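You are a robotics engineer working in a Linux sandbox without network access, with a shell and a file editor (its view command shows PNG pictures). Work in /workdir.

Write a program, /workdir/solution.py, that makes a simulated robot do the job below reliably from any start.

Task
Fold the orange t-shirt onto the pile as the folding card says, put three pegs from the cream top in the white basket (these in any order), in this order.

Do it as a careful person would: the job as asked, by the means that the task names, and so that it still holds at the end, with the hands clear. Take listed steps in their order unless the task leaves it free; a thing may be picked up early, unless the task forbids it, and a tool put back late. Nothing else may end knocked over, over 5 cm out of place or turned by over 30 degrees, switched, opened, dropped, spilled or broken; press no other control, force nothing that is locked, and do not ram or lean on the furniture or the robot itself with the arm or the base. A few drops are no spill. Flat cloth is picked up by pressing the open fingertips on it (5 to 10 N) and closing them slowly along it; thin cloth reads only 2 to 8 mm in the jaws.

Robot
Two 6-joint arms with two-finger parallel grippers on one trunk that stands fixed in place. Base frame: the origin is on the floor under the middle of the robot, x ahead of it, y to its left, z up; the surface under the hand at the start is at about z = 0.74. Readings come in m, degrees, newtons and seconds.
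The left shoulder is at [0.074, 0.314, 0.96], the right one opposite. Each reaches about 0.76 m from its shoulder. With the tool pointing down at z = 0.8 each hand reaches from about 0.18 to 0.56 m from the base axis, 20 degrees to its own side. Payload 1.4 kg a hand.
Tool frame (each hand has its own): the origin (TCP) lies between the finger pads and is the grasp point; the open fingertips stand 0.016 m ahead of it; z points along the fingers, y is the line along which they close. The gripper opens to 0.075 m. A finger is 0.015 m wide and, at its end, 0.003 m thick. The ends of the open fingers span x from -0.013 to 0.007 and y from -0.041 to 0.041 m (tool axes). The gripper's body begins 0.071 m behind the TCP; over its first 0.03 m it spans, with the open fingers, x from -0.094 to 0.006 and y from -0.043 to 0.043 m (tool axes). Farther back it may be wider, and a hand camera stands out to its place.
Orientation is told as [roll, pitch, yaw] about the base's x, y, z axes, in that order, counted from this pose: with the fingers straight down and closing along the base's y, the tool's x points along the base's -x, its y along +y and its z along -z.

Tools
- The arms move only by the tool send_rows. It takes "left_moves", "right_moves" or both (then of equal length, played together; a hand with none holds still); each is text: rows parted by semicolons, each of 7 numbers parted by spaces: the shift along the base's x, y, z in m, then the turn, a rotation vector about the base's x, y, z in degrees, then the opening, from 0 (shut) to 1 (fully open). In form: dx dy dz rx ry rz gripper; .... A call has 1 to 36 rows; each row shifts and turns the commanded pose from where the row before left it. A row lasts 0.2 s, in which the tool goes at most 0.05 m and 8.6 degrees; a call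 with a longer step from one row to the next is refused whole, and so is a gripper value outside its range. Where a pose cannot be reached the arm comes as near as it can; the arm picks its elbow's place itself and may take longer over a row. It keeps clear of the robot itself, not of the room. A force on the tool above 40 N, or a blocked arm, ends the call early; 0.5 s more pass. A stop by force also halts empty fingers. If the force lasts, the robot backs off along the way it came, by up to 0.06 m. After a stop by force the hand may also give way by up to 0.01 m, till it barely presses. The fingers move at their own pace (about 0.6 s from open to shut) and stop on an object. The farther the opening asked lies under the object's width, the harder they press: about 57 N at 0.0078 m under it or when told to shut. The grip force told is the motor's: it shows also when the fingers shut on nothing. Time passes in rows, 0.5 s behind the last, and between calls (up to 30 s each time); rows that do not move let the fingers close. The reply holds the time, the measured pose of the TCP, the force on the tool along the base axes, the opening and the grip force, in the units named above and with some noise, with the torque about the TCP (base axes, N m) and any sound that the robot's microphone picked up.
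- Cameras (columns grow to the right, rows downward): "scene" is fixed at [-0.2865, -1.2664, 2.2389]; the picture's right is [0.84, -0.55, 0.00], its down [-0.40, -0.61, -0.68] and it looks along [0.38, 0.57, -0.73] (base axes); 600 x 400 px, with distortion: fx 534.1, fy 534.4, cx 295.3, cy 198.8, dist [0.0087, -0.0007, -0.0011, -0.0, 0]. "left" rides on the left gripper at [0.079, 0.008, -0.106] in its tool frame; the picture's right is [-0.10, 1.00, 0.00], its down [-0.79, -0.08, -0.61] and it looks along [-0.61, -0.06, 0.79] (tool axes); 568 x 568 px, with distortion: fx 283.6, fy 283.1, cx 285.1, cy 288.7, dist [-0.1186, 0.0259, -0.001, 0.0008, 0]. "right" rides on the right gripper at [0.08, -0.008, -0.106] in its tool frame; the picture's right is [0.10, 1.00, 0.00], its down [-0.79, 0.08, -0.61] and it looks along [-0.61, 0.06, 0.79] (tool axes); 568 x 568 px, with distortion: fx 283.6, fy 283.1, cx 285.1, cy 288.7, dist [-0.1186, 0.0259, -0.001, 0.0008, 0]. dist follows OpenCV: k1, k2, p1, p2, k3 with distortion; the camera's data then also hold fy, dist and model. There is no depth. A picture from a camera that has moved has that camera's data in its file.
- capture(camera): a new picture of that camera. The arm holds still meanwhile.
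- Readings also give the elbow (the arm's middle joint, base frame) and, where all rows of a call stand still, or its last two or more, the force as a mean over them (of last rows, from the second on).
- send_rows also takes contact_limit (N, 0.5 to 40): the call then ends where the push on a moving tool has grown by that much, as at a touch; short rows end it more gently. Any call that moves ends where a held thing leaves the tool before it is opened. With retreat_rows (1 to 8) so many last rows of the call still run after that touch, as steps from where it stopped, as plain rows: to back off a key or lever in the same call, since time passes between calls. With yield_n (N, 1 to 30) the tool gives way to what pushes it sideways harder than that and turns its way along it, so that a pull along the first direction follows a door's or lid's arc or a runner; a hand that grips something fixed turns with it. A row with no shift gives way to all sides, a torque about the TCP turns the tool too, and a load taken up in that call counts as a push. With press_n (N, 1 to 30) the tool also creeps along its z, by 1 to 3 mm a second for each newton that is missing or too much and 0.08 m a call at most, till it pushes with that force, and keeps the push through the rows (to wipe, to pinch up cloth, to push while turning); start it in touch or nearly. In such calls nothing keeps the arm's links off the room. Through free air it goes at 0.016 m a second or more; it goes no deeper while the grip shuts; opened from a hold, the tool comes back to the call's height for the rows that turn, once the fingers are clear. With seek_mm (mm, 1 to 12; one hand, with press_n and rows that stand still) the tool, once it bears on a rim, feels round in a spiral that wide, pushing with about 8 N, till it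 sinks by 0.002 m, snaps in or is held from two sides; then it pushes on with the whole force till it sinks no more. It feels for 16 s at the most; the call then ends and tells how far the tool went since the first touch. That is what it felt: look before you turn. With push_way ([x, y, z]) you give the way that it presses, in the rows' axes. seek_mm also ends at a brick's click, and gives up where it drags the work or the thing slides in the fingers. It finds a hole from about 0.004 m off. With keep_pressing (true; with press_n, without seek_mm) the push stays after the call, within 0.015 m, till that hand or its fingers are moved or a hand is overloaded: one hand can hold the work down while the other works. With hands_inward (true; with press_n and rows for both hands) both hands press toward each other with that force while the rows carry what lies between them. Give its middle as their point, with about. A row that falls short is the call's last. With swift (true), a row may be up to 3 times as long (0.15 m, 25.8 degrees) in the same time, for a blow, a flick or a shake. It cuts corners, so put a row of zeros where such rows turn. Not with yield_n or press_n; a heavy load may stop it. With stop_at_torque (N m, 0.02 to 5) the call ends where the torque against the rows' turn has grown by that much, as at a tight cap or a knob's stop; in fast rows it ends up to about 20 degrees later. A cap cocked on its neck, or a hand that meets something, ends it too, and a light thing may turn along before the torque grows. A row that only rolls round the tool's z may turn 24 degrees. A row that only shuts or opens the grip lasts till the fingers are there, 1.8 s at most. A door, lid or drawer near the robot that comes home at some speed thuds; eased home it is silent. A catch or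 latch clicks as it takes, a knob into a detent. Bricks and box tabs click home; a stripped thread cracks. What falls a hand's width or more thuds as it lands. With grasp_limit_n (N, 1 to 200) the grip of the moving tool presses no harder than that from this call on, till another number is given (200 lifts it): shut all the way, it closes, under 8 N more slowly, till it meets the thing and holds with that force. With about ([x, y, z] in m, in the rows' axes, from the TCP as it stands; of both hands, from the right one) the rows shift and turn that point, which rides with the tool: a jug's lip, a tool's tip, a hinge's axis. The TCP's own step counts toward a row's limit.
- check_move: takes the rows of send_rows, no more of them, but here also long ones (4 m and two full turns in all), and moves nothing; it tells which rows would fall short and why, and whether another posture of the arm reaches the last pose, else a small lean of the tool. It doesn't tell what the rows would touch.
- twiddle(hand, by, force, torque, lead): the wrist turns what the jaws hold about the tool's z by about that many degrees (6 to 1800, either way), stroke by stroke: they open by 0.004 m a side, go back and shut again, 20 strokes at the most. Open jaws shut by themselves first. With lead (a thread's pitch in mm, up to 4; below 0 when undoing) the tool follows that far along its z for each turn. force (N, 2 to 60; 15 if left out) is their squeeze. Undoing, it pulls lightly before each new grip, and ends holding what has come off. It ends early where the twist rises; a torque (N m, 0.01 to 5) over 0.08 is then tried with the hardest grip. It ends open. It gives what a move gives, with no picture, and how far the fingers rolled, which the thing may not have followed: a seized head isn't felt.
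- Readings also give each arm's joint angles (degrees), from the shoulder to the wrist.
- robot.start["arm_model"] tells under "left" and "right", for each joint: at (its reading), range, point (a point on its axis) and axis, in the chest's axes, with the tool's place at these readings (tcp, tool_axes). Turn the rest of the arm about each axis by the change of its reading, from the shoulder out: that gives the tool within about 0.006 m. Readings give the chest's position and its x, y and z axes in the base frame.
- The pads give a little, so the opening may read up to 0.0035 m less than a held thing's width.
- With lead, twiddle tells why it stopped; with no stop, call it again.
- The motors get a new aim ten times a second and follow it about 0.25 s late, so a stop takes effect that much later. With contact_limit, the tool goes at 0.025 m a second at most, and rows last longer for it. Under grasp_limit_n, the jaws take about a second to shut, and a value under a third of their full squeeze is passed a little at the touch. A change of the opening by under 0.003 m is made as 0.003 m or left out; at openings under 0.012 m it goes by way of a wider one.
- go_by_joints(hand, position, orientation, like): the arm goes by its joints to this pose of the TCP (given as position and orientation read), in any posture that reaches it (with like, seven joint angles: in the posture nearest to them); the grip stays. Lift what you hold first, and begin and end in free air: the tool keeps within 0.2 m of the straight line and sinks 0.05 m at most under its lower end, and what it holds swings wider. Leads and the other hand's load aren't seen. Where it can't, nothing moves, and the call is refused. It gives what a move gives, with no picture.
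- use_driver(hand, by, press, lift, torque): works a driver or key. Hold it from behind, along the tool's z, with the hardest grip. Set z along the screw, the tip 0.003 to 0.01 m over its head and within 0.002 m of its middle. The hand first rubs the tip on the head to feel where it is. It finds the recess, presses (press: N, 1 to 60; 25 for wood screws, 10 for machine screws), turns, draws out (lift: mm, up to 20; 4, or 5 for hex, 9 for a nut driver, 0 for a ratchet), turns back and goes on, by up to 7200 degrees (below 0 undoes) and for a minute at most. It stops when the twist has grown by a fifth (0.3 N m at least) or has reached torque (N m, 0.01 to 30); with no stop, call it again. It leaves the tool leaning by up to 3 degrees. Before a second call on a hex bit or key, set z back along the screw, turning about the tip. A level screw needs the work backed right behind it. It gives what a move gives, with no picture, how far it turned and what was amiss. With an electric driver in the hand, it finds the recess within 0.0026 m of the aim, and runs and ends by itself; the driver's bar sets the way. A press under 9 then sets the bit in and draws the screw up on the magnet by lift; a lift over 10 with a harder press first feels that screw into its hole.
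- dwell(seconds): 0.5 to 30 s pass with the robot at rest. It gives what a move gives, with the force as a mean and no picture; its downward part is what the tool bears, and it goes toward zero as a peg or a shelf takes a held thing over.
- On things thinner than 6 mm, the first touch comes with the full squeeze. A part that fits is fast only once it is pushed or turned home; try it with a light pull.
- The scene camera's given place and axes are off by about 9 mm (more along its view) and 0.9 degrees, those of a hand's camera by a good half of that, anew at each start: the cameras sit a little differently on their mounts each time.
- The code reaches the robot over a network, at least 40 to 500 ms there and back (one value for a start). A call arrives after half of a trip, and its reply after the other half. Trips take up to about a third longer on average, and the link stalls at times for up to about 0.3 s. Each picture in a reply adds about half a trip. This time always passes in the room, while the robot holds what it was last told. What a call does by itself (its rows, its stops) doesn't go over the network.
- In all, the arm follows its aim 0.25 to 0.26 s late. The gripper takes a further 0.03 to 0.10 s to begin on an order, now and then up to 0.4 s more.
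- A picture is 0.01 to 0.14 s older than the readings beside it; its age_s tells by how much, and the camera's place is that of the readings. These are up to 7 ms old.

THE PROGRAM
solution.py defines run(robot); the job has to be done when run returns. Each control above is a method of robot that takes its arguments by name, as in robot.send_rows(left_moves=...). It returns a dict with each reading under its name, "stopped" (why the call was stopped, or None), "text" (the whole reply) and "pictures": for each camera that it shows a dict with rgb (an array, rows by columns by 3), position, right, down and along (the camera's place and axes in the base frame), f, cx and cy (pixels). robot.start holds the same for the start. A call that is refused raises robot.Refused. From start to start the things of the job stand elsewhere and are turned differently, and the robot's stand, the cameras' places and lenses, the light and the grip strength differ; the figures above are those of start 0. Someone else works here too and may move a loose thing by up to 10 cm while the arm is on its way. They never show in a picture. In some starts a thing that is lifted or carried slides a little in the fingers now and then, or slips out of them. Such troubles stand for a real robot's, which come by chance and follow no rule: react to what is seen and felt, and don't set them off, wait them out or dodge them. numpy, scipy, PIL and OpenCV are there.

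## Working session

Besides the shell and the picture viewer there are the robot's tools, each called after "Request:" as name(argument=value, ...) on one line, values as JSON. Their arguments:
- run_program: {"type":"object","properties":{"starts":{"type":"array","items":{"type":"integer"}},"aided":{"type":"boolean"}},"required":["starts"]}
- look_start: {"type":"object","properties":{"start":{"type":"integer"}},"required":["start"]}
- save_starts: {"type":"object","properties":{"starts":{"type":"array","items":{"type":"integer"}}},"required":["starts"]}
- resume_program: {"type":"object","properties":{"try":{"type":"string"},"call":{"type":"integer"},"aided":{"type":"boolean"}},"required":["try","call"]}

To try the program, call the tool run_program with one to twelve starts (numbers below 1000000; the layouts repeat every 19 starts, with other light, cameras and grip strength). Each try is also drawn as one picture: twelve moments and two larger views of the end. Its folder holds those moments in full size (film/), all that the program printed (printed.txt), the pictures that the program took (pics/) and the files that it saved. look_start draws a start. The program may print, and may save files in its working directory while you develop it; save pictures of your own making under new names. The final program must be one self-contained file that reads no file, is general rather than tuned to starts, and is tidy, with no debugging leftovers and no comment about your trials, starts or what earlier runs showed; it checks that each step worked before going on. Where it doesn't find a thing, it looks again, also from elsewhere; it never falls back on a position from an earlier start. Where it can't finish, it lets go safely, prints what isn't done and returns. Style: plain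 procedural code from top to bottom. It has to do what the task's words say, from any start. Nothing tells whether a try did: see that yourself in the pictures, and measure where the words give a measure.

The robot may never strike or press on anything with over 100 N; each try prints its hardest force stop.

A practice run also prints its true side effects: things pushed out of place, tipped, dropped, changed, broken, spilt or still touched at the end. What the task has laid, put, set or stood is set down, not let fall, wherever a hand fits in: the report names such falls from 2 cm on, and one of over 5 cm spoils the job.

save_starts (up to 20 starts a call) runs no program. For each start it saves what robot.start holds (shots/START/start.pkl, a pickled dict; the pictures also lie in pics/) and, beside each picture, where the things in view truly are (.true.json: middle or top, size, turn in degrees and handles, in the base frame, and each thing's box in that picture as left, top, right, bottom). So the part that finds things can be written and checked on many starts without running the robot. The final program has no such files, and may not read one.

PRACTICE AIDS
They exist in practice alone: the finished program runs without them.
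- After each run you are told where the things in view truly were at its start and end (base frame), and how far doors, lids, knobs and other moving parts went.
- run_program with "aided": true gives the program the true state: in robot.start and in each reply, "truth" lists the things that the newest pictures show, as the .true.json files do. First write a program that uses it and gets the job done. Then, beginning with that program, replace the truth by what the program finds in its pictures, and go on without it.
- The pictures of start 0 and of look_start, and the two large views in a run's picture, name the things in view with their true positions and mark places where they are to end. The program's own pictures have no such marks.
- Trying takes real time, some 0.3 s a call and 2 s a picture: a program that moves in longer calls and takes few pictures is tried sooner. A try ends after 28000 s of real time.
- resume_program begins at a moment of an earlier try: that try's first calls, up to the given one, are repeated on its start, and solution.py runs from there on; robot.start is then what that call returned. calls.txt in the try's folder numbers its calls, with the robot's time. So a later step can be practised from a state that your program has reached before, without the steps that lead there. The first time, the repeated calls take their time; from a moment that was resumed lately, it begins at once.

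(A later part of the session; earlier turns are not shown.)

```bash
cd /workdir; cat fold.py; cat mock.py
```

```text
# ---------------------------------------------------------------- finding the shirt and the pile

def find_shirt(job):
    """The flat shirt's rough frame and the pictures that show it."""
    views = []
    for x, y, z, yaw, lean in ((0.3, 0.195, 1.02, 0.35, 0.25), (0.36, 0.3, 1.04, 0.0, 0.35), (0.28, 0.36, 1.04, 0.7, 0.3)):
        views += visit(job, {hand: ([x, SIDE[hand] * y - 0.075, z], -SIDE[hand] * yaw - 0.05, lean) for hand in HANDS})
        shirt, seen = find_shape(views, orange_votes, OUTLINE, range(0, 360, 5), CLOTH)
        say("shirt seen", seen)
        if seen > 0.5:
            return shirt, views
    raise Trouble("the t-shirt is not to be seen")


def survey(job):
    """Finds the flat shirt and calibrates arms and cameras on it."""
    shirt, views = find_shirt(job)
    shirt, agreeing = calibrate(job, views, shirt)
    x, y = to_world(shirt, [0.23, 0.0])
    for dx, dy, z, yaw, lean in ((-0.10, 0.36, 0.98, 1.2, 0.2), (0.0, 0.2, 0.87, 1.0, 0.2), (-0.13, 0.15, 0.86, 0.0, 0.0),
                                 (-0.12, 0.16, 0.93, -0.5, 0.0)):
        views += visit(job, {hand: ([x + dx, y + SIDE[hand] * dy, z], -SIDE[hand] * yaw, lean) for hand in HANDS})
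        if yaw > 1.1:
            views.append(look(job, "scene"))
    shirt, agreeing = calibrate(job, views, shirt)
    spots = {hand: within_reach(job, hand, at([x - 0.08, y + SIDE[hand] * 0.12], CLOTH), tool_axes(0.0)) for hand in HANDS}
    touch_down(job, {hand: (tip[:2], axes, 0.0) for hand, (tip, axes) in spots.items()}, 8.0)
    for _ in range(3):
        light = [hand for hand in HANDS if job["reply"][hand + "_force"][2] < 6.5]
        if light:
            play(job, {hand: [(job[hand]["goal"][0] - 0.008 * UP, job[hand]["goal"][1], 0.0, 8.0)] for hand in light})
    shirt, agreeing = calibrate(job, views, shirt, [(hand, read_joints(job["reply"], hand)) for hand in HANDS])
    say("calibrated", agreeing, [true_pose(job, hand)[0] for hand in HANDS])
    lift_off(job, HANDS, 0.12)
    if sum(agreeing) < 400:
        raise Trouble("the t-shirt does not lie flat")
    job["first"], job["edge"] = shirt, to_world(shirt, OUTLINE)[:, 0].min() - 0.02
    return shirt


# ---------------------------------------------------------------- folding the sides in

# Where a side is pinched, how far inside that spot the pinch truly holds, and how far out the crease is to lie there.
HEM_GRASP = {"spot": np.array([0.013, 0.1525]), "hold": np.array([0.001, -0.032]), "crease": 0.085, "along": (-0.02, 0.2),
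             "inward": np.array([0.0, -1.0]), "slants": (0.0, 0.2, -0.2, 0.4, -0.4), "rest": 0.007,
             "least": 0.002}
SLEEVE_GRASP = {"spot": np.array([0.3335, 0.2385]), "hold": np.array([0.003, -0.0385]), "crease": 0.098, "along": (0.24, 0.44),
                "inward": np.array([-0.7, -0.7]), "slants": (0.28, 0.0, 0.5, -0.26, 0.7, -0.52), "rest": 0.016,
                "least": 0.0012}


def flap_parts(shirt):
    """Which hand takes the hem's corner and which the sleeve's tip."""
    return dict(zip(HANDS, (SLEEVE_GRASP, HEM_GRASP) if np.sin(shirt[2]) > 0 else (HEM_GRASP, SLEEVE_GRASP)))


def flap_grasp(job, shirt, side, hand, part, attempt):
    """The pinch nearest to the hem's corner or the sleeve's tip that the hand reaches; farther in at each attempt."""
    best = (np.inf, None)
    end = to_world(shirt, (part["spot"] + part["hold"]) * [1, -side] + [0, side * (2 * part["crease"] - 0.04)])
    for inset in np.arange(0.012 * attempt, 0.06, 0.004):
        xy = to_world(shirt, (part["spot"] + inset * part["inward"]) * [1, side])
        for slant in part["slants"]:
            cost = 40 * inset + 0.7 * abs(slant - part["slants"][0])
            found = level_pinch(job, hand, xy, shirt[2] - side * slant, end) if cost < best[0] else None
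            if found and cost + found[0] < best[0]:
                inward = found[1][:2, 1] * np.sign(found[1][:2, 1] @ (to_world(shirt, MIDDLE) - xy))
                best = (cost + found[0], (xy, rolled(found[1], inward, 0.05), PINCH))
                note = (hand, inset, slant, "lean", round(np.degrees(found[0])), "yaw", round(np.degrees(bearing(found[1][:, 1])) - 90))  # dev
    if best[1] is None:
        raise Trouble("a side of the t-shirt is out of reach")
    say("grasp", *note)
    return best[1]


def fold_over(job, shirt, side, parts):
    """Lifts these parts of one side and lays them over onto the back; returns the frame that the shirt is drawn to."""
    flip = np.array([1, side])
    places = pinch(job, {hand: part["least"] for hand, part in parts.items()},
                   lambda hand, attempt: flap_grasp(job, shirt, side, hand, parts[hand], attempt))
    paths = {hand: [] for hand in parts}
    for hand, part in parts.items():
        start = to_frame(shirt, true_pose(job, hand)[0]) * flip
        held = to_frame(shirt, places[hand][0]) * flip + part["hold"]
        axis, upright = part["crease"] + 0.010, tool_axes(bearing(places[hand][1][:, 1]) - np.pi / 2)
        for t in np.linspace(0.2, np.pi, 14):
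            share = t / np.pi
            r = (start[1] - axis) * (1 - share) + max(held[1] - part["crease"], 0.02) * share
            uv = np.array([start[0] * (1 - share) + held[0] * share, axis + r * np.cos(t)])
            z = 0.007 + (0.7 * (1 - 0.28 * share) * r + 0.008) * np.sin(t) + (part["rest"] - 0.007) * share ** 3
            axes = between((0, places[hand][1], 0), (0, upright, 0), share)[1]
            paths[hand].append(within_reach(job, hand, at(to_world(shirt, uv * flip), CLOTH + z), axes, 0.8) + (0.0,))
    carry(job, paths)
    say("end", *miss(job, parts))
    onward = -side * heading(shirt[2] + np.pi / 2)
    let_go(job, list(parts), onward)
    return shirt - np.r_[0.008 * onward, 0]


def unfolded_parts(views, shirt, side):
    """The parts of this side that still lie outside the crease, each with its outermost spot."""
    parts = {}
    for hand, part in flap_parts(shirt).items():
        points = grid(shirt, part["along"], sorted((side * 0.13, side * (part["spot"][1] + 0.02))), 0.004)
        votes = sum(sample(view, orange_votes(view), points, CLOTH + 0.005) for view in views)
        uv = to_frame(shirt, points[votes > 0.5]) * [1, side]
        say("unfolded", hand, len(uv))
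        if len(uv) > 30:
            spot = uv[np.argmax(uv @ [-0.2 * (part is HEM_GRASP), 1])] + [0.01 * (part is HEM_GRASP), -0.014]
            parts[hand] = dict(part, spot=spot, inward=np.array([0.0, -1.0]))
    return parts


def fold_side(job, shirt, side, outline, sides=None):
    """Folds this side in till nothing of it lies outside; the shirt is then known by these sides of the outline."""
    parts = flap_parts(shirt)
    for _ in range(3):
        shirt = fold_over(job, shirt, side, parts)
        views = overview(job, to_world(shirt, MIDDLE))
        shirt = track(views, shirt, outline, sides)[0]
        parts = unfolded_parts(views, shirt, side)
        if not parts:
            return shirt, views
    raise Trouble("a side of the t-shirt does not stay folded in")


def place_for_far_flap(job, shirt, side, shape):
    """A free place for the shirt, as near to the robot as can be, where both hands reach its far side."""
    home, square, best = to_world(shirt, MIDDLE), np.sign(np.sin(shirt[2])) * np.pi / 2, (np.inf, None)
    points = filled(shape)
    for swing in (0.0, 0.12, 0.24, 0.36):
        for y in home[1] + np.arange(-0.04, 0.201, 0.02):
            frame = frame_at([0.0, y], shirt[2] + wrap(square * (1 + swing / (np.pi / 2)) - shirt[2]))
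            frame[0] += max(job["edge"] + 0.005, 0.218) - to_world(frame, shape)[:, 0].min()
            far = max(np.linalg.norm(to_world(frame, part["spot"] * [1, -side]) - job[hand]["base"])
                      for hand, part in flap_parts(frame).items())
            cost = (8 * max(far - 0.55, 0.0) + 0.6 * abs(y - home[1]) + 0.5 * swing
                    + max(crowding(job, things_on_table(job), to_world(between, points)) for between in ((frame + shirt) / 2, frame)))
            best = min(best, (cost, frame), key=lambda pair: pair[0])
    say("far flap place", best[0], to_world(best[1], MIDDLE) - home, np.degrees(best[1][2]))
    return best[1]


def measure_strip(views, shirt):
    """The frame of the shirt with both sides folded in, from the middle of its hem along its middle line, and its
    width at the hem."""
    shirt = track(views, shirt, STRIP, heights=STRIP_HEIGHTS)[0]
    left, right = fold_line(views, shirt, 1), fold_line(views, shirt, -1)
    say("WIDTH", (left + right)([0, 0.42]))
    middle = (left - right) / 2
    return np.r_[to_world(shirt, [0, middle(0)]), shirt[2] + np.arctan(middle(1) - middle(0))], (left + right)(0.02)


def fold_sides(job, shirt):
    """Folds the near side in, draws the shirt nearer and folds the far side in."""
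    stage("flat")
    views = overview(job, to_world(shirt, MIDDLE))
    shirt = track(views, find_near(job, views, shirt, OUTLINE, CLOTH), OUTLINE)[0]
    side = np.sign(to_frame(shirt, np.zeros(2))[1])
    rest = clip_outline(OUTLINE, side, 0.04)
    flat_sides = sides_within(rest, side, 0.04)
    stage("near")
    shirt, views = fold_side(job, shirt, side, rest, flat_sides)
    near = fold_line(views, shirt, side)
    say("NEAR", near([0, 0.42]))
    mark(job, "near", shirt=shirt)
    goal = place_for_far_flap(job, shirt, side, clip_outline(OUTLINE, side, HALF_WIDTH))
    spots = {hand: 0.34 if part is SLEEVE_GRASP else 0.05 for hand, part in flap_parts(shirt).items()}
    slide(job, {hand: ([u, side * (near(u) - 0.03)], -SIDE[hand], 0.0) for hand, u in spots.items()}, frames_between(shirt, goal))
    stage("slid")
    shirt = track(overview(job, to_world(goal, MIDDLE)), goal, rest, flat_sides)[0]
    say("SLID", (shirt - goal) * 1000)
    mark(job, "slid", shirt=shirt)
    stage("far")
    shirt, views = fold_side(job, shirt, -side, STRIP)
    strip = measure_strip(views, shirt)[0]
    mark(job, "far", shirt=strip)
    return strip
# kinematic mock: python3 mock.py startnumber...  (runs solution.py in /tmp/mock_startN)
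import sys,os,pickle,copy,importlib.util,shutil
import core as C
from core import *
from lay import things,tframe
class Refused(Exception): pass
class Mock:
    Refused=Refused
    def __init__(s,n):
        s.start=pickle.load(open(f'/workdir/shots/{n%19}/start.pkl','rb')); os.chdir('/workdir'); s.things=things(n%19)
        s.arm={h:make_arm(s.start,h) for h in HANDS}; s.pose={h:read_pose(s.start,h) for h in HANDS}; s.grip={h:1. for h in HANDS}; s.t=0
        s.cam={h:(s.pose[h][1].T@(np.array(p['position'])-s.pose[h][0]), s.pose[h][1].T@np.array([p['right'],p['down'],p['along']]).T) for h in HANDS for p in [s.start['pictures'][h]]}
        s.shirt=[tframe(t) for t in s.things if 'own_corners' in t][0]
        P=[t for t in s.things if 'folded' in t['name'] and t['centre'][2]>.76]
        if not P:
            x,y,a={1:(.443,-.593,-16),2:(.45,-.68,0),5:(.45,-.62,0)}[n%19]; P=[dict(name='folded orange t-shirt',centre=[x,y,.771],size=[.189,.229,.021],yaw=a-90)]; s.things+=P
        s.pile=np.r_[P[0]['centre'][:2],np.radians(P[0]['yaw']+90)]
        if not any(t['name']=='white basket' for t in s.things):
            x,y,a={1:(.684,.414,77),2:(.717,.04,-107),5:(.76,.244,2),9:(.714,.191,-161),10:(.737,.261,-5),12:(.774,.462,83)}[n%19]; s.things+=[dict(name='white basket',centre=[x,y,.765],size=[.195,.215,.05],yaw=a)]
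        fr=lambda t:np.r_[t['centre'][:2],np.radians(t['yaw'])]; s.width=.006
        s.basket=[fr(t) for t in s.things if t['name']=='white basket'][0]; s.pegs=[fr(t) for t in s.things if t['name']=='peg']; s.trays=[(fr(t),np.array(t['size'][:2])/2) for t in s.things if 'tray' in t['name']]
        while len(s.pegs)<3: s.pegs.append(np.array([.27,-.64,1.])); print('made up a peg')
        s.q={h:read_joints(s.start,h) for h in HANDS}; s.start['truth']=s.things
    def ik(s,h,pose):
        a=s.arm[h]; q,room=inverse(a,pose[0]+TIP*pose[1][:,2],pose[1]); q[3]-=WRIST_SAG*np.sin(np.sum((q-SQUARE_ARM)[1:4])); return q,room
    def reply(s,text=''):
        r={'t':round(s.t,1),'stopped':None,'text':text,'pictures':{}}
        for h in HANDS:
            q=np.zeros(7); q[JOINTS]=np.degrees(s.q[h]); p,a=forward(s.arm[h],s.q[h])[:2]
            r.update({h+'_position':list(np.round(p,4)),h+'_orientation':list(Rotation.from_matrix(a@DOWN).as_euler('xyz',degrees=True)),h+'_force':[0,0,max(0,(CLOTH-(p+TIP*a[:,2])[2])/(0.0062*np.linalg.norm(p[:2]-s.arm[h]['base'])))],h+'_width':max(s.width,s.grip[h]*.075),h+'_gripper_force':50,h+'_joint angles':list(q)})
        return r
    def send_rows(s,**kw):
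        text=''
        for h in HANDS:
            if h+'_moves' not in kw: continue
            rows=np.array([[float(x) for x in r.split()] for r in kw[h+'_moves'].split(';')]); assert len(rows)<=36
            for i,r in enumerate(rows):
                assert np.linalg.norm(r[:3])<=.05 and np.linalg.norm(r[3:6])<=8.6 and 0<=r[6]<=1,r
                s.pose[h]=(s.pose[h][0]+r[:3],turn(np.radians(r[3:6]))@s.pose[h][1]); s.grip[h]=r[6]
                q,room=s.ik(h,s.pose[h]); s.q[h]=q
                if room<-0.005: text+=f'\n{h} out of reach row {i} room {room:.3f} q {np.degrees(q).round()}'
        s.t+=.2*len(rows)+.5
        if text: print('  REACH',round(s.t,1),text.split('\n')[1])
        return s.reply(text)
    def capture(s,camera):
        p=dict(s.start['pictures'][camera])
        if camera in HANDS:
            t,a=forward(s.arm[camera],s.q[camera])[:2]; A=a@s.cam[camera][1]; p.update(position=t+a@s.cam[camera][0],right=A[:,0],down=A[:,1],along=A[:,2])
            t,a=true_forward(s.arm[camera],s.q[camera])[:2]; v=dict(p,place=t+a@s.cam[camera][0],axes=a@s.cam[camera][1])
            im=np.full((568,568,3),(170,165,150),np.uint8)
            P=to_world(s.shirt,np.vstack([np.linspace(a,b,20) for a,b in zip(OUTLINE,np.roll(OUTLINE,-1,0))])); px=project(v,np.c_[P,np.full(len(P),CLOTH)])
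            if (px[:,0]>-999).sum()>2: cv2.fillPoly(im,[np.round(px[px[:,0]>-999]*8).astype(np.int32)],(200,120,20),shift=3)
            p['rgb']=im
        return {'pictures':{camera:p},'text':'','stopped':None}
for n in map(int,sys.argv[1:]):
    m=Mock(n); d=f'/tmp/mock_start{n}'; shutil.rmtree(d,ignore_errors=True); os.makedirs(d); os.chdir(d)
    spec=importlib.util.spec_from_file_location('sol','/workdir/solution.py'); M=importlib.util.module_from_spec(spec); spec.loader.exec_module(M)
    if hasattr(M,'mock_patch'): M.mock_patch(m)
    worst={}
    def note(k,v):
        k=(M.STAGE[0],k); worst[k]=min(worst.get(k,9),v)
    def bones(arm,tip,axes):
        tcp,tool,P,D=true_forward(arm,inverse(arm,tip,axes)[0]); chain=[P[2],P[3],tcp-0.166*tool[:,2],tcp-0.08*tool[:,2]]
        return np.vstack([np.linspace(a,b,6) for a,b in zip(chain,chain[1:])]+[tcp+tool@[0.06,0,-0.106],tcp+tool@[-0.06,0,-0.09]])
    BODY=np.vstack([HAND_CORNERS,[[0.1,0,-0.09],[0.079,0.025,-0.09],[0.079,-0.025,-0.09]]])
    def spy(job,paths,_play=M.play,**k):
        for i in range(len(next(iter(paths.values())))):
            P={h:paths[h][i][:2] if h in paths else job[h]['goal'] for h in HANDS}
            a,b=(bones(job[h],*P[h]) for h in HANDS); note('arms',np.linalg.norm(a[:,None]-b,axis=-1).min()-0.135)
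            for h in paths:
                pts=P[h][0]+(BODY-[0,0,TIP])@P[h][1].T; note('table',pts[:,2].min()-TABLE-.01); note('room',inverse(job[h],*P[h])[1]-0.02); note('body',body_gap(job,h,*P[h])+.013)
                for t in m.things:
                    if t['name'] in('white basket','folding card','folded orange t-shirt'):
                        g=np.c_[np.abs(to_frame(np.r_[t['centre'][:2],np.radians(t['yaw'])],pts))-np.array(t['size'][:2])/2,pts[:,2]-t['centre'][2]-t['size'][2]/2]
                        note(t['name'][:8],g.max(1).min())
        return _play(job,paths,**k)
    M.play=spy
    if os.environ.get('PEGS'): M.BASE['cloth']=False
    import time; t0=time.time(); M.run(m); print('start',n,'t',round(m.t,1),'cpu',round(time.time()-t0),{f'{a}.{b}':round(v*1000) for (a,b),v in worst.items() if v<0.004},'SHORT',m.short)
    os.system("grep -hE '^('\"${G:-zzz}\"'|Trouble|TROUBLE|.*Error)' say.txt | cut -c1-170")
```

```bash
cd /workdir; python3 vh.py v/b.png 5 380 hanging:right,hanging:scene,over:right,over:scene,landed:right runs/024_start26 runs/024_start29; cat vh.py; cat fin.py
```

```text
# vh.py out cols size tag:cam[:idx],... runs : raw shots; scene shots are cropped around the pile
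import pickle,sys,cv2,numpy as np
from core import *
T=[];nc,N=int(sys.argv[2]),int(sys.argv[3])
for run in sys.argv[5:]:
    S=pickle.load(open(run+'/shots.pkl','rb'))
    for sp in sys.argv[4].split(','):
        tag,cam,i=(sp.split(':')+['',''])[:3]
        V=[v for t,v in S if t==tag and (not cam or v['name']==cam)]
        if not V: T.append(np.zeros((N,N,3),np.uint8)); continue
        v=V[min(int(i or -1),len(V)-1)]; im=v['rgb']
        if v['name']=='scene':
            c=project(v,np.array([[.38,-.1,.85]]))[0].astype(int); im=cv2.getRectSubPix(np.ascontiguousarray(im),(160,160),(float(c[0]),float(c[1])))
        im=cv2.resize(np.ascontiguousarray(im),(N,N),interpolation=cv2.INTER_CUBIC if im.shape[0]<N else cv2.INTER_AREA); cv2.putText(im,run.split('start')[-1]+' '+tag,(3,13),0,0.45,(0,255,255),1); T.append(im)
while len(T)%nc: T.append(T[0]*0)
cv2.imwrite(sys.argv[1],np.vstack([np.hstack(T[i:i+nc]) for i in range(0,len(T),nc)])[:,:,::-1])
# fin.py runs... : true end state of the shirt in the top pile shirt's frame (mm)
import pickle,sys,numpy as np
from core import *
np.set_printoptions(precision=0,suppress=True,linewidth=200)
for run in sys.argv[1:]:
    L=pickle.load(open(run+'/log.pkl','rb')); A=[t for _,_,c in L for t in c.get('truth',[]) if 'centre' in t]
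    P=[t for t in A if t['name']=='folded orange t-shirt' and t['centre'][2]>.76]; S=[t for t in A if t['name']=='orange t-shirt'][-1]
    if not P: print(run,'no pile'); continue
    f=np.r_[P[-1]['centre'][:2],np.radians(P[-1]['yaw']+90)]; F=lambda p:np.round(1000*to_frame(f,np.array(p))).astype(int).tolist()
    if len(sys.argv)==2: print(S)
    C=np.array(F(S['corners'])); C=C[np.argsort(np.arctan2(C[:,1],C[:,0]))]
    print(run[-9:],'centre',F(S['centre']),'neck',F(S['neck']),'corners(nr,fr,fl,nl)',C.tolist(),'top',round(1000*(S['top_z']-.782)),'low',round(1000*(min(c[2] for c in S['corners']+S['own_corners'])-.782)),'pile moved',np.round(1000*(np.array(P[-1]['centre'][:2])-P[0]['centre'][:2])),P[-1]['yaw']-P[0]['yaw'])
```

View /workdir/v/b.png

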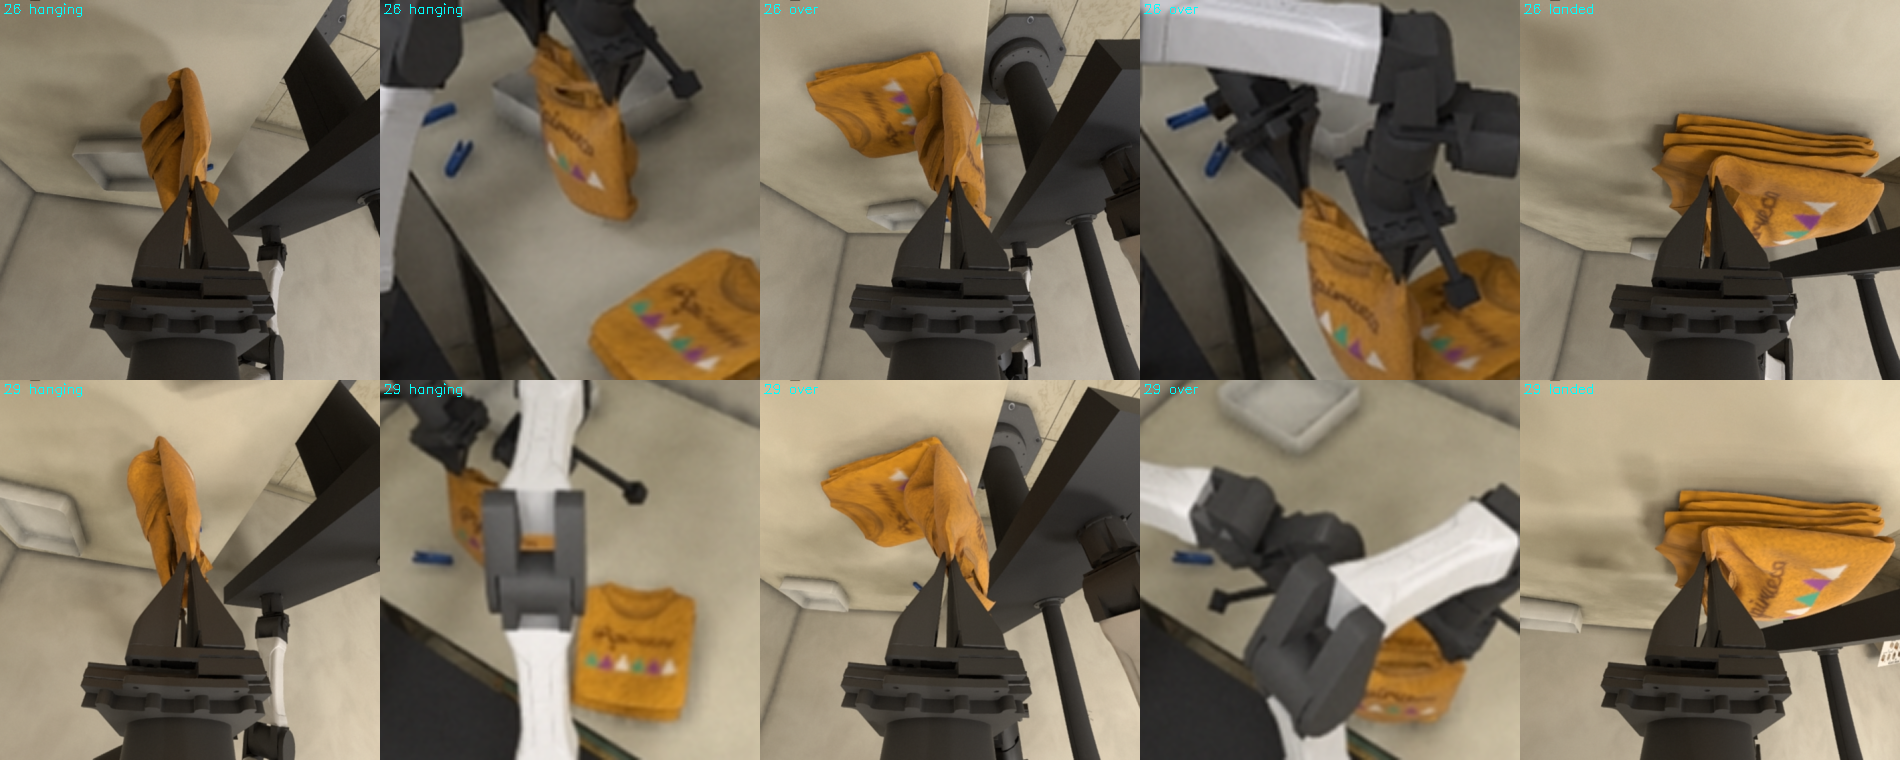

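```bash
cd /workdir; grep -A14 '^OPEN END' runs/024_start29/say.txt | grep -E '^  #' | cut -c1-250; sed -n '/^OPEN END/,/^DONE/p' runs/024_start29/say.txt | grep '^  #' | tail -9 | cut -c1-260; echo; sed -n '/^TURNED/,/^half end/p' runs/024_start29/say.txt | grep '^  #' | cut -c1-260; for s in 19 22 31; do grep -E '^PILE|^laying' runs/024_start$s/say.txt | head -4 | cut -c1-200; done; cat up.py; python3 up.py runs/024_*
```

```text
  #119 send_rows [] t=207.7 wall=1242 stop=None | l [0.2694, 0.0766, 0.7786] F[0.2, 0.4, 1.6] w0.049 0.0 | r [0.2842, -0.071, 0.7819] F[0.5, 0.0, 1.9] w0.0512 0.1
  #120 send_rows [] t=209.4 wall=1259 stop=None | l [0.2682, 0.0716, 0.763] F[-0.4, 1.3, 10.4] w0.0488 0.1 | r [0.2858, -0.0683, 0.764] F[-0.5, 0.1, 11.3] w0.0512 0.0
  #121 send_rows ['grasp_limit_n'] t=211.3 wall=1283 stop=None | l [0.2722, 0.0696, 0.7639] F[0.8, 2.5, 9.9] w0.0062 29.5 | r [0.2916, -0.0671, 0.7626] F[-0.8, -0.2, 9.4] w0.0036 50.3
  #122 send_rows [] t=213.2 wall=1304 stop=None | r [0.2921, -0.0625, 0.7656] F[0.3, -1.2, -0.7] w0.06 0.1
  #123 send_rows [] t=214.3 wall=1318 stop=None | r [0.2942, -0.0628, 0.8223] F[0.0, 0.3, -2.0] w0.06 0.1
  #124 send_rows [] t=215.8 wall=1336 stop=None | r [0.2828, -0.0703, 0.7798] F[-0.9, 0.0, 1.9] w0.054 0.0
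  #125 send_rows [] t=217.5 wall=1356 stop=None | r [0.285, -0.0699, 0.7635] F[-0.7, -0.7, 10.3] w0.0538 0.1
  #126 send_rows ['grasp_limit_n'] t=223.1 wall=1430 stop=None | r [0.2835, -0.0696, 0.7622] F[-0.9, -0.7, 10.1] w0.0056 5.6
  #125 send_rows [] t=217.5 wall=1356 stop=None | r [0.285, -0.0699, 0.7635] F[-0.7, -0.7, 10.3] w0.0538 0.1
  #126 send_rows ['grasp_limit_n'] t=223.1 wall=1430 stop=None | r [0.2835, -0.0696, 0.7622] F[-0.9, -0.7, 10.1] w0.0056 5.6
  #127 send_rows ['grasp_limit_n'] t=224.0 wall=1443 stop=None | r [0.2835, -0.0696, 0.7622] F[-0.6, -0.5, 11.3] w0.0056 6.7
  #128 send_rows [] t=227.0 wall=1477 stop=None | l [0.3736, 0.0848, 1.0001] F[-4.6, 1.0, -2.7] w0.006 29.3 | r [0.3935, -0.055, 1.004] F[-4.9, -2.7, -1.6] w0.0032 50.0
  #131 send_rows [] t=232.5 wall=1533 stop=None | l [0.2249, -0.2216, 0.9817] F[-1.1, 6.7, -2.4] w0.006 29.0 | r [0.2999, -0.3492, 0.9757] F[-1.0, 0.1, -1.8] w0.0032 50.2
  #134 send_rows [] t=236.6 wall=1579 stop=None | l [0.3961, -0.1424, 0.827] F[0.3, -0.4, 2.3] w0.006 29.2 | r [0.468, -0.2639, 0.8139] F[-4.7, 0.3, 0.6] w0.0032 50.1
  #137 send_rows [] t=239.5 wall=1613 stop=None | l [0.4444, -0.1153, 0.8634] F[-0.6, 1.5, -2.1] w0.0252 0.0 | r [0.5158, -0.2422, 0.8597] F[-2.2, 0.0, -1.4] w0.0252 0.1
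  #138 send_rows [] t=242.6 wall=1619 stop=None | l [0.2862, 0.1999, 0.9946] F[2.4, -0.9, 2.0] w0.0748 0.1
  #139 send_rows [] t=245.9 wall=1622 stop=None | r [0.3858, -0.2196, 0.973] F[5.1, 0.7, 0.7] w0.0748 0.0

  #60 send_rows [] t=103.0 wall=595 stop=None | l [0.2738, -0.1033, 0.7838] F[0.4, -0.2, 2.0] w0.043 0.0 | r [0.3236, -0.2342, 0.7766] F[0.3, 0.1, 1.4] w0.044 0.2
  #61 send_rows [] t=105.0 wall=612 stop=None | l [0.2706, -0.1047, 0.7674] F[1.5, 1.0, 13.3] w0.0428 0.0 | r [0.3213, -0.2349, 0.7586] F[-0.8, 0.9, 9.0] w0.044 0.2
  #62 send_rows ['grasp_limit_n'] t=110.7 wall=700 stop=None | l [0.2674, -0.1065, 0.7665] F[-0.8, 1.8, 12.6] w0.0064 17.4 | r [0.3274, -0.233, 0.7589] F[-0.9, -0.7, 9.7] w0.004 49.4
  #63 send_rows ['grasp_limit_n'] t=111.5 wall=720 stop=None | l [0.2674, -0.1065, 0.7665] F[-0.7, 1.2, 13.2] w0.0064 16.5
  #64 send_rows [] t=114.0 wall=763 stop=None | l [0.2725, -0.1026, 0.9364] F[-0.9, -0.7, -1.5] w0.0062 16.5 | r [0.3261, -0.2367, 0.9374] F[-0.8, 1.1, -2.5] w0.0038 49.5
  #67 send_rows [] t=118.1 wall=833 stop=None | l [0.4946, -0.0239, 0.7793] F[-6.4, 4.1, 1.7] w0.0062 16.2 | r [0.5441, -0.1587, 0.7768] F[-8.8, -2.3, 1.4] w0.0038 50.0
PILE [ 0.4033 -0.4926 -0.023 ] [  7.773    1.7603 -53.5123] 116 error [ -4.85     0.3507 -22.1407] 0.7609698 stack (array([-2., -0.]), -3.0)
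laying place [ 0.38  -0.18   0.077] [-0.0233  0.3126  0.1   ] left reach 0.5918811121169097 slant 0.047505613427355264 strain 0.08000000000000002
PILE [ 0.3828 -0.181   0.1263] [ 2.8098 -0.9927 49.2961] 72 error [ -0.8622   3.5988 -29.9243] 0.7422656 stack (array([1., 6.]), -3.0)
PILE [ 0.3822 -0.3843  0.1428] [13.4052 -0.991  -0.4114] 68 error [  8.8322   4.979  -14.6172] 0.73948795 stack (array([ 1., 10.]), -3.0)
laying place [ 0.38   -0.18    0.1428] [-0.0022  0.2043  0.    ] left reach 0.582789691333767 slant -0.13212775907047103 strain 0.07999999999999996
PILE [ 0.3777 -0.1888  0.2657] [ -2.2669  -8.8361 122.8543] 104 error [ 5.9955  2.3649 38.424 ] 0.7181921 stack (array([1., 8.]), -2.0)
PILE [ 0.3817 -0.2737  0.0532] [   2.212    15.4286 -138.6917] 111 error [  8.5485  12.5088 -86.7504] 0.69301367 stack (array([1., 6.]), -3.0)
PILE [ 0.4913 -0.5427 -0.038 ] [ 2.1309 -4.7493 30.9252] 102 error [ -3.2767   2.1733 -17.3519] 0.7680209 stack (array([-2.,  1.]), -3.0)
laying place [ 0.38  -0.17   0.062] [-0.1113  0.3727  0.1   ] left reach 0.5870000718536091 slant 0.2781403866612244 strain 0.07999999999999997
PILE [ 0.3934 -0.1692  0.1165] [13.3969  0.7597 54.5201] 108 error [  2.0988   8.0592 -54.818 ] 0.7056436 stack (array([2., 3.]), -4.0)
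import sys,pickle,numpy as np
from core import *
np.set_printoptions(precision=0,suppress=True,linewidth=200)
for r in sys.argv[1:]:
    L=pickle.load(open(r+'/log.pkl','rb'))
    try: n0,job,e=pickle.load(open(f'{r}/mark_turned.pkl','rb')); n1=pickle.load(open(f'{r}/mark_half.pkl','rb'))[0]
    except: continue
    print(r); last=None
    for k in range(n0,n1+1):
        for t in L[k][2].get('truth',[]):
            if t['name']=='orange t-shirt' and 'own_corners' in t and t['own_corners']!=last:
                last=t['own_corners']; C=np.array(t['own_corners']+[t['neck']]); P=to_frame(e['shirt'],to_world(job['first'],to_frame(job['true0'],C)))
                print('  ',k,*[np.r_[p,z-.74]*1000 for p,z in zip(P,C[:,2])])
runs/024_start19
   61 [  2. -13.  12.] [-1. 14. 19.] [339.  -3.  16.] [347.  38.  18.] [422.  14.   2.]
   63 [ -2. -19.  11.] [-2. 14. 19.] [339.  -3.  16.] [347.  38.  18.] [422.  14.   2.]
   64 [ -3. -43.  27.] [-9. 23. 22.] [323.  -2.  16.] [330.  39.  18.] [407.  14.   2.]
   65 [  2. -36. 213.] [ -2.  25. 203.] [235.  -2.  16.] [241.  40.  18.] [319.  17.   2.]
   66 [  1. -37. 213.] [ -3.  27. 202.] [232.  -2.  16.] [238.  40.  18.] [316.  16.   2.]
   67 [  0. -37. 213.] [ -4.  27. 202.] [232.  -2.  16.] [238.  40.  18.] [316.  16.   2.]
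   68 [226. -31.  50.] [237.  39.  52.] [234.  -2.  11.] [243.  39.   7.] [316.  15.   2.]
   69 [294. -12.  12.] [296.  24.  10.] [235.  -2.  13.] [243.  39.  11.] [316.  15.   2.]
runs/024_start22
   60 [ 10. -14.  16.] [10. 25. 18.] [345. -15.  11.] [333.  33.   9.] [427.  -4.   2.]
   62 [  8. -15.  16.] [ 9. 25. 18.] [344. -15.  11.] [333.  33.   9.] [427.  -4.   2.]
   63 [ 11. -29.  40.] [ 5. 28. 21.] [329. -18.  12.] [318.  31.   9.] [412.  -6.   2.]
   64 [ 28. -25. 221.] [  8.  22. 198.] [245. -23.  12.] [233.  26.   9.] [328. -11.   2.]
   65 [ 28. -26. 221.] [  7.  23. 197.] [244. -23.  12.] [232.  26.   9.] [327. -10.   2.]
   66 [ 26. -28. 220.] [  6.  24. 197.] [243. -23.  12.] [231.  26.   9.] [327. -10.   2.]
   67 [253. -33.  56.] [233.  21.  39.] [246. -23.  10.] [236.  26.   8.] [328. -12.   2.]
   68 [291. -26.  13.] [291.  13.  10.] [247. -23.  10.] [237.  26.  10.] [330. -12.   2.]
runs/024_start26
   60 [  3. -31.  17.] [ 9. 22. 18.] [339. -46.  24.] [318.  34.   8.] [426.  -6.   2.]
   62 [  2. -29.  17.] [ 7. 24. 17.] [339. -46.  24.] [318.  34.   8.] [426.  -6.   2.]
   63 [  2. -44.  19.] [-3. 32. 21.] [326. -49.  24.] [307.  32.   7.] [414. -12.   2.]
   64 [  7. -38. 207.] [ 13.  26. 202.] [237. -51.  24.] [219.  30.   8.] [325. -15.   2.]
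   65 [  4. -43. 205.] [  8.  26. 201.] [234. -52.  24.] [216.  29.   8.] [323. -14.   2.]
   66 [  3. -43. 205.] [  7.  26. 201.] [234. -52.  24.] [216.  29.   8.] [323. -14.   2.]
   67 [236. -46.  51.] [232.  23.  51.] [241. -53.   6.] [223.  28.   5.] [326. -18.   2.]
   68 [304. -40.  24.] [300.  18.   9.] [243. -54.  13.] [225.  29.   7.] [329. -18.   2.]
   69 [303. -39.  24.] [300.  18.   9.] [243. -54.  13.] [225.  29.   7.] [329. -18.   2.]
runs/024_start29
   59 [  3. -24.  17.] [11. 22. 16.] [332. -33.  10.] [340.  33.  13.] [423.   9.   2.]
   61 [  1. -27.  17.] [10. 23. 16.] [332. -33.  10.] [340.  33.  13.] [423.   9.   2.]
   62 [  3. -41.  23.] [-1. 29. 20.] [323. -35.  10.] [335.  31.  13.] [417.   2.   2.]
   63 [  3. -41.  24.] [-1. 29. 20.] [323. -35.  10.] [335.  31.  13.] [417.   2.   2.]
   64 [ 15. -33. 215.] [  3.  32. 190.] [239. -37.  10.] [249.  28.  13.] [332.   3.   2.]
   65 [ 11. -33. 215.] [  2.  35. 189.] [236. -37.  10.] [245.  28.  13.] [330.   3.   2.]
   66 [ 10. -32. 215.] [  2.  36. 189.] [236. -38.  10.] [245.  28.  13.] [328.   2.   2.]
   67 [256. -34.  55.] [239.  34.  42.] [241. -41.   8.] [252.  26.   9.] [332.  -1.   2.]
   68 [302. -30.   6.] [303.  26.  12.] [242. -42.  11.] [253.  25.   9.] [333.  -4.   2.]
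runs/024_start31
   67 [ -3. -23.  18.] [10. 17. 20.] [340. -34.  14.] [329.   2.  22.] [428.  -2.   2.]
   69 [ -1. -21.  17.] [ 7. 17. 20.] [340. -34.  14.] [328.   2.  22.] [428.  -2.   2.]
   70 [  3. -35.  25.] [-1. 23. 28.] [329. -31.  14.] [318.   5.  22.] [418.   2.   2.]
   72 [ 16. -33. 210.] [  8.  13. 200.] [245. -28.  14.] [232.   6.  22.] [332.   7.   2.]
   73 [ 11. -34. 208.] [  8.  18. 199.] [241. -29.  14.] [229.   6.  22.] [328.   7.   2.]
   74 [ 10. -35. 208.] [  7.  18. 199.] [241. -29.  14.] [229.   6.  22.] [328.   7.   2.]
   75 [244. -30.  48.] [253.  29.  47.] [247. -29.  10.] [237.   5.  14.] [332.   7.   2.]
   76 [304. -17.  10.] [297.  18.   6.] [247. -29.  12.] [238.   4.  17.] [332.   7.   2.]
runs/024_start35
   61 [ 14. -13.  17.] [-2. 25. 19.] [320. -44.  26.] [335.  25.  17.] [421.   7.   2.]
   63 [  5. -24.  18.] [-2. 25. 19.] [320. -44.  26.] [335.  25.  17.] [421.   7.   2.]
   64 [  2. -46.  28.] [-2. 38. 23.] [310. -46.  25.] [328.  25.  17.] [417.   6.   2.]
   65 [ 12. -31. 215.] [  9.  33. 203.] [224. -52.  26.] [241.  18.  17.] [330.   2.   2.]
   66 [ 10. -34. 214.] [  5.  34. 202.] [223. -51.  26.] [240.  18.  17.] [328.   2.   2.]
   67 [ 10. -34. 214.] [  4.  34. 202.] [223. -51.  26.] [240.  18.  17.] [328.   2.   2.]
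   68 [246. -38.  56.] [235.  33.  56.] [231. -51.  16.] [248.  18.  12.] [333.  -2.   2.]
   69 [303. -23.   9.] [307.  13.   8.] [232. -50.  18.] [250.  18.  14.] [335.  -4.   2.]
   70 [303. -23.   9.] [307.  13.   8.] [232. -50.  18.] [250.  19.  14.] [335.  -4.   2.]
```

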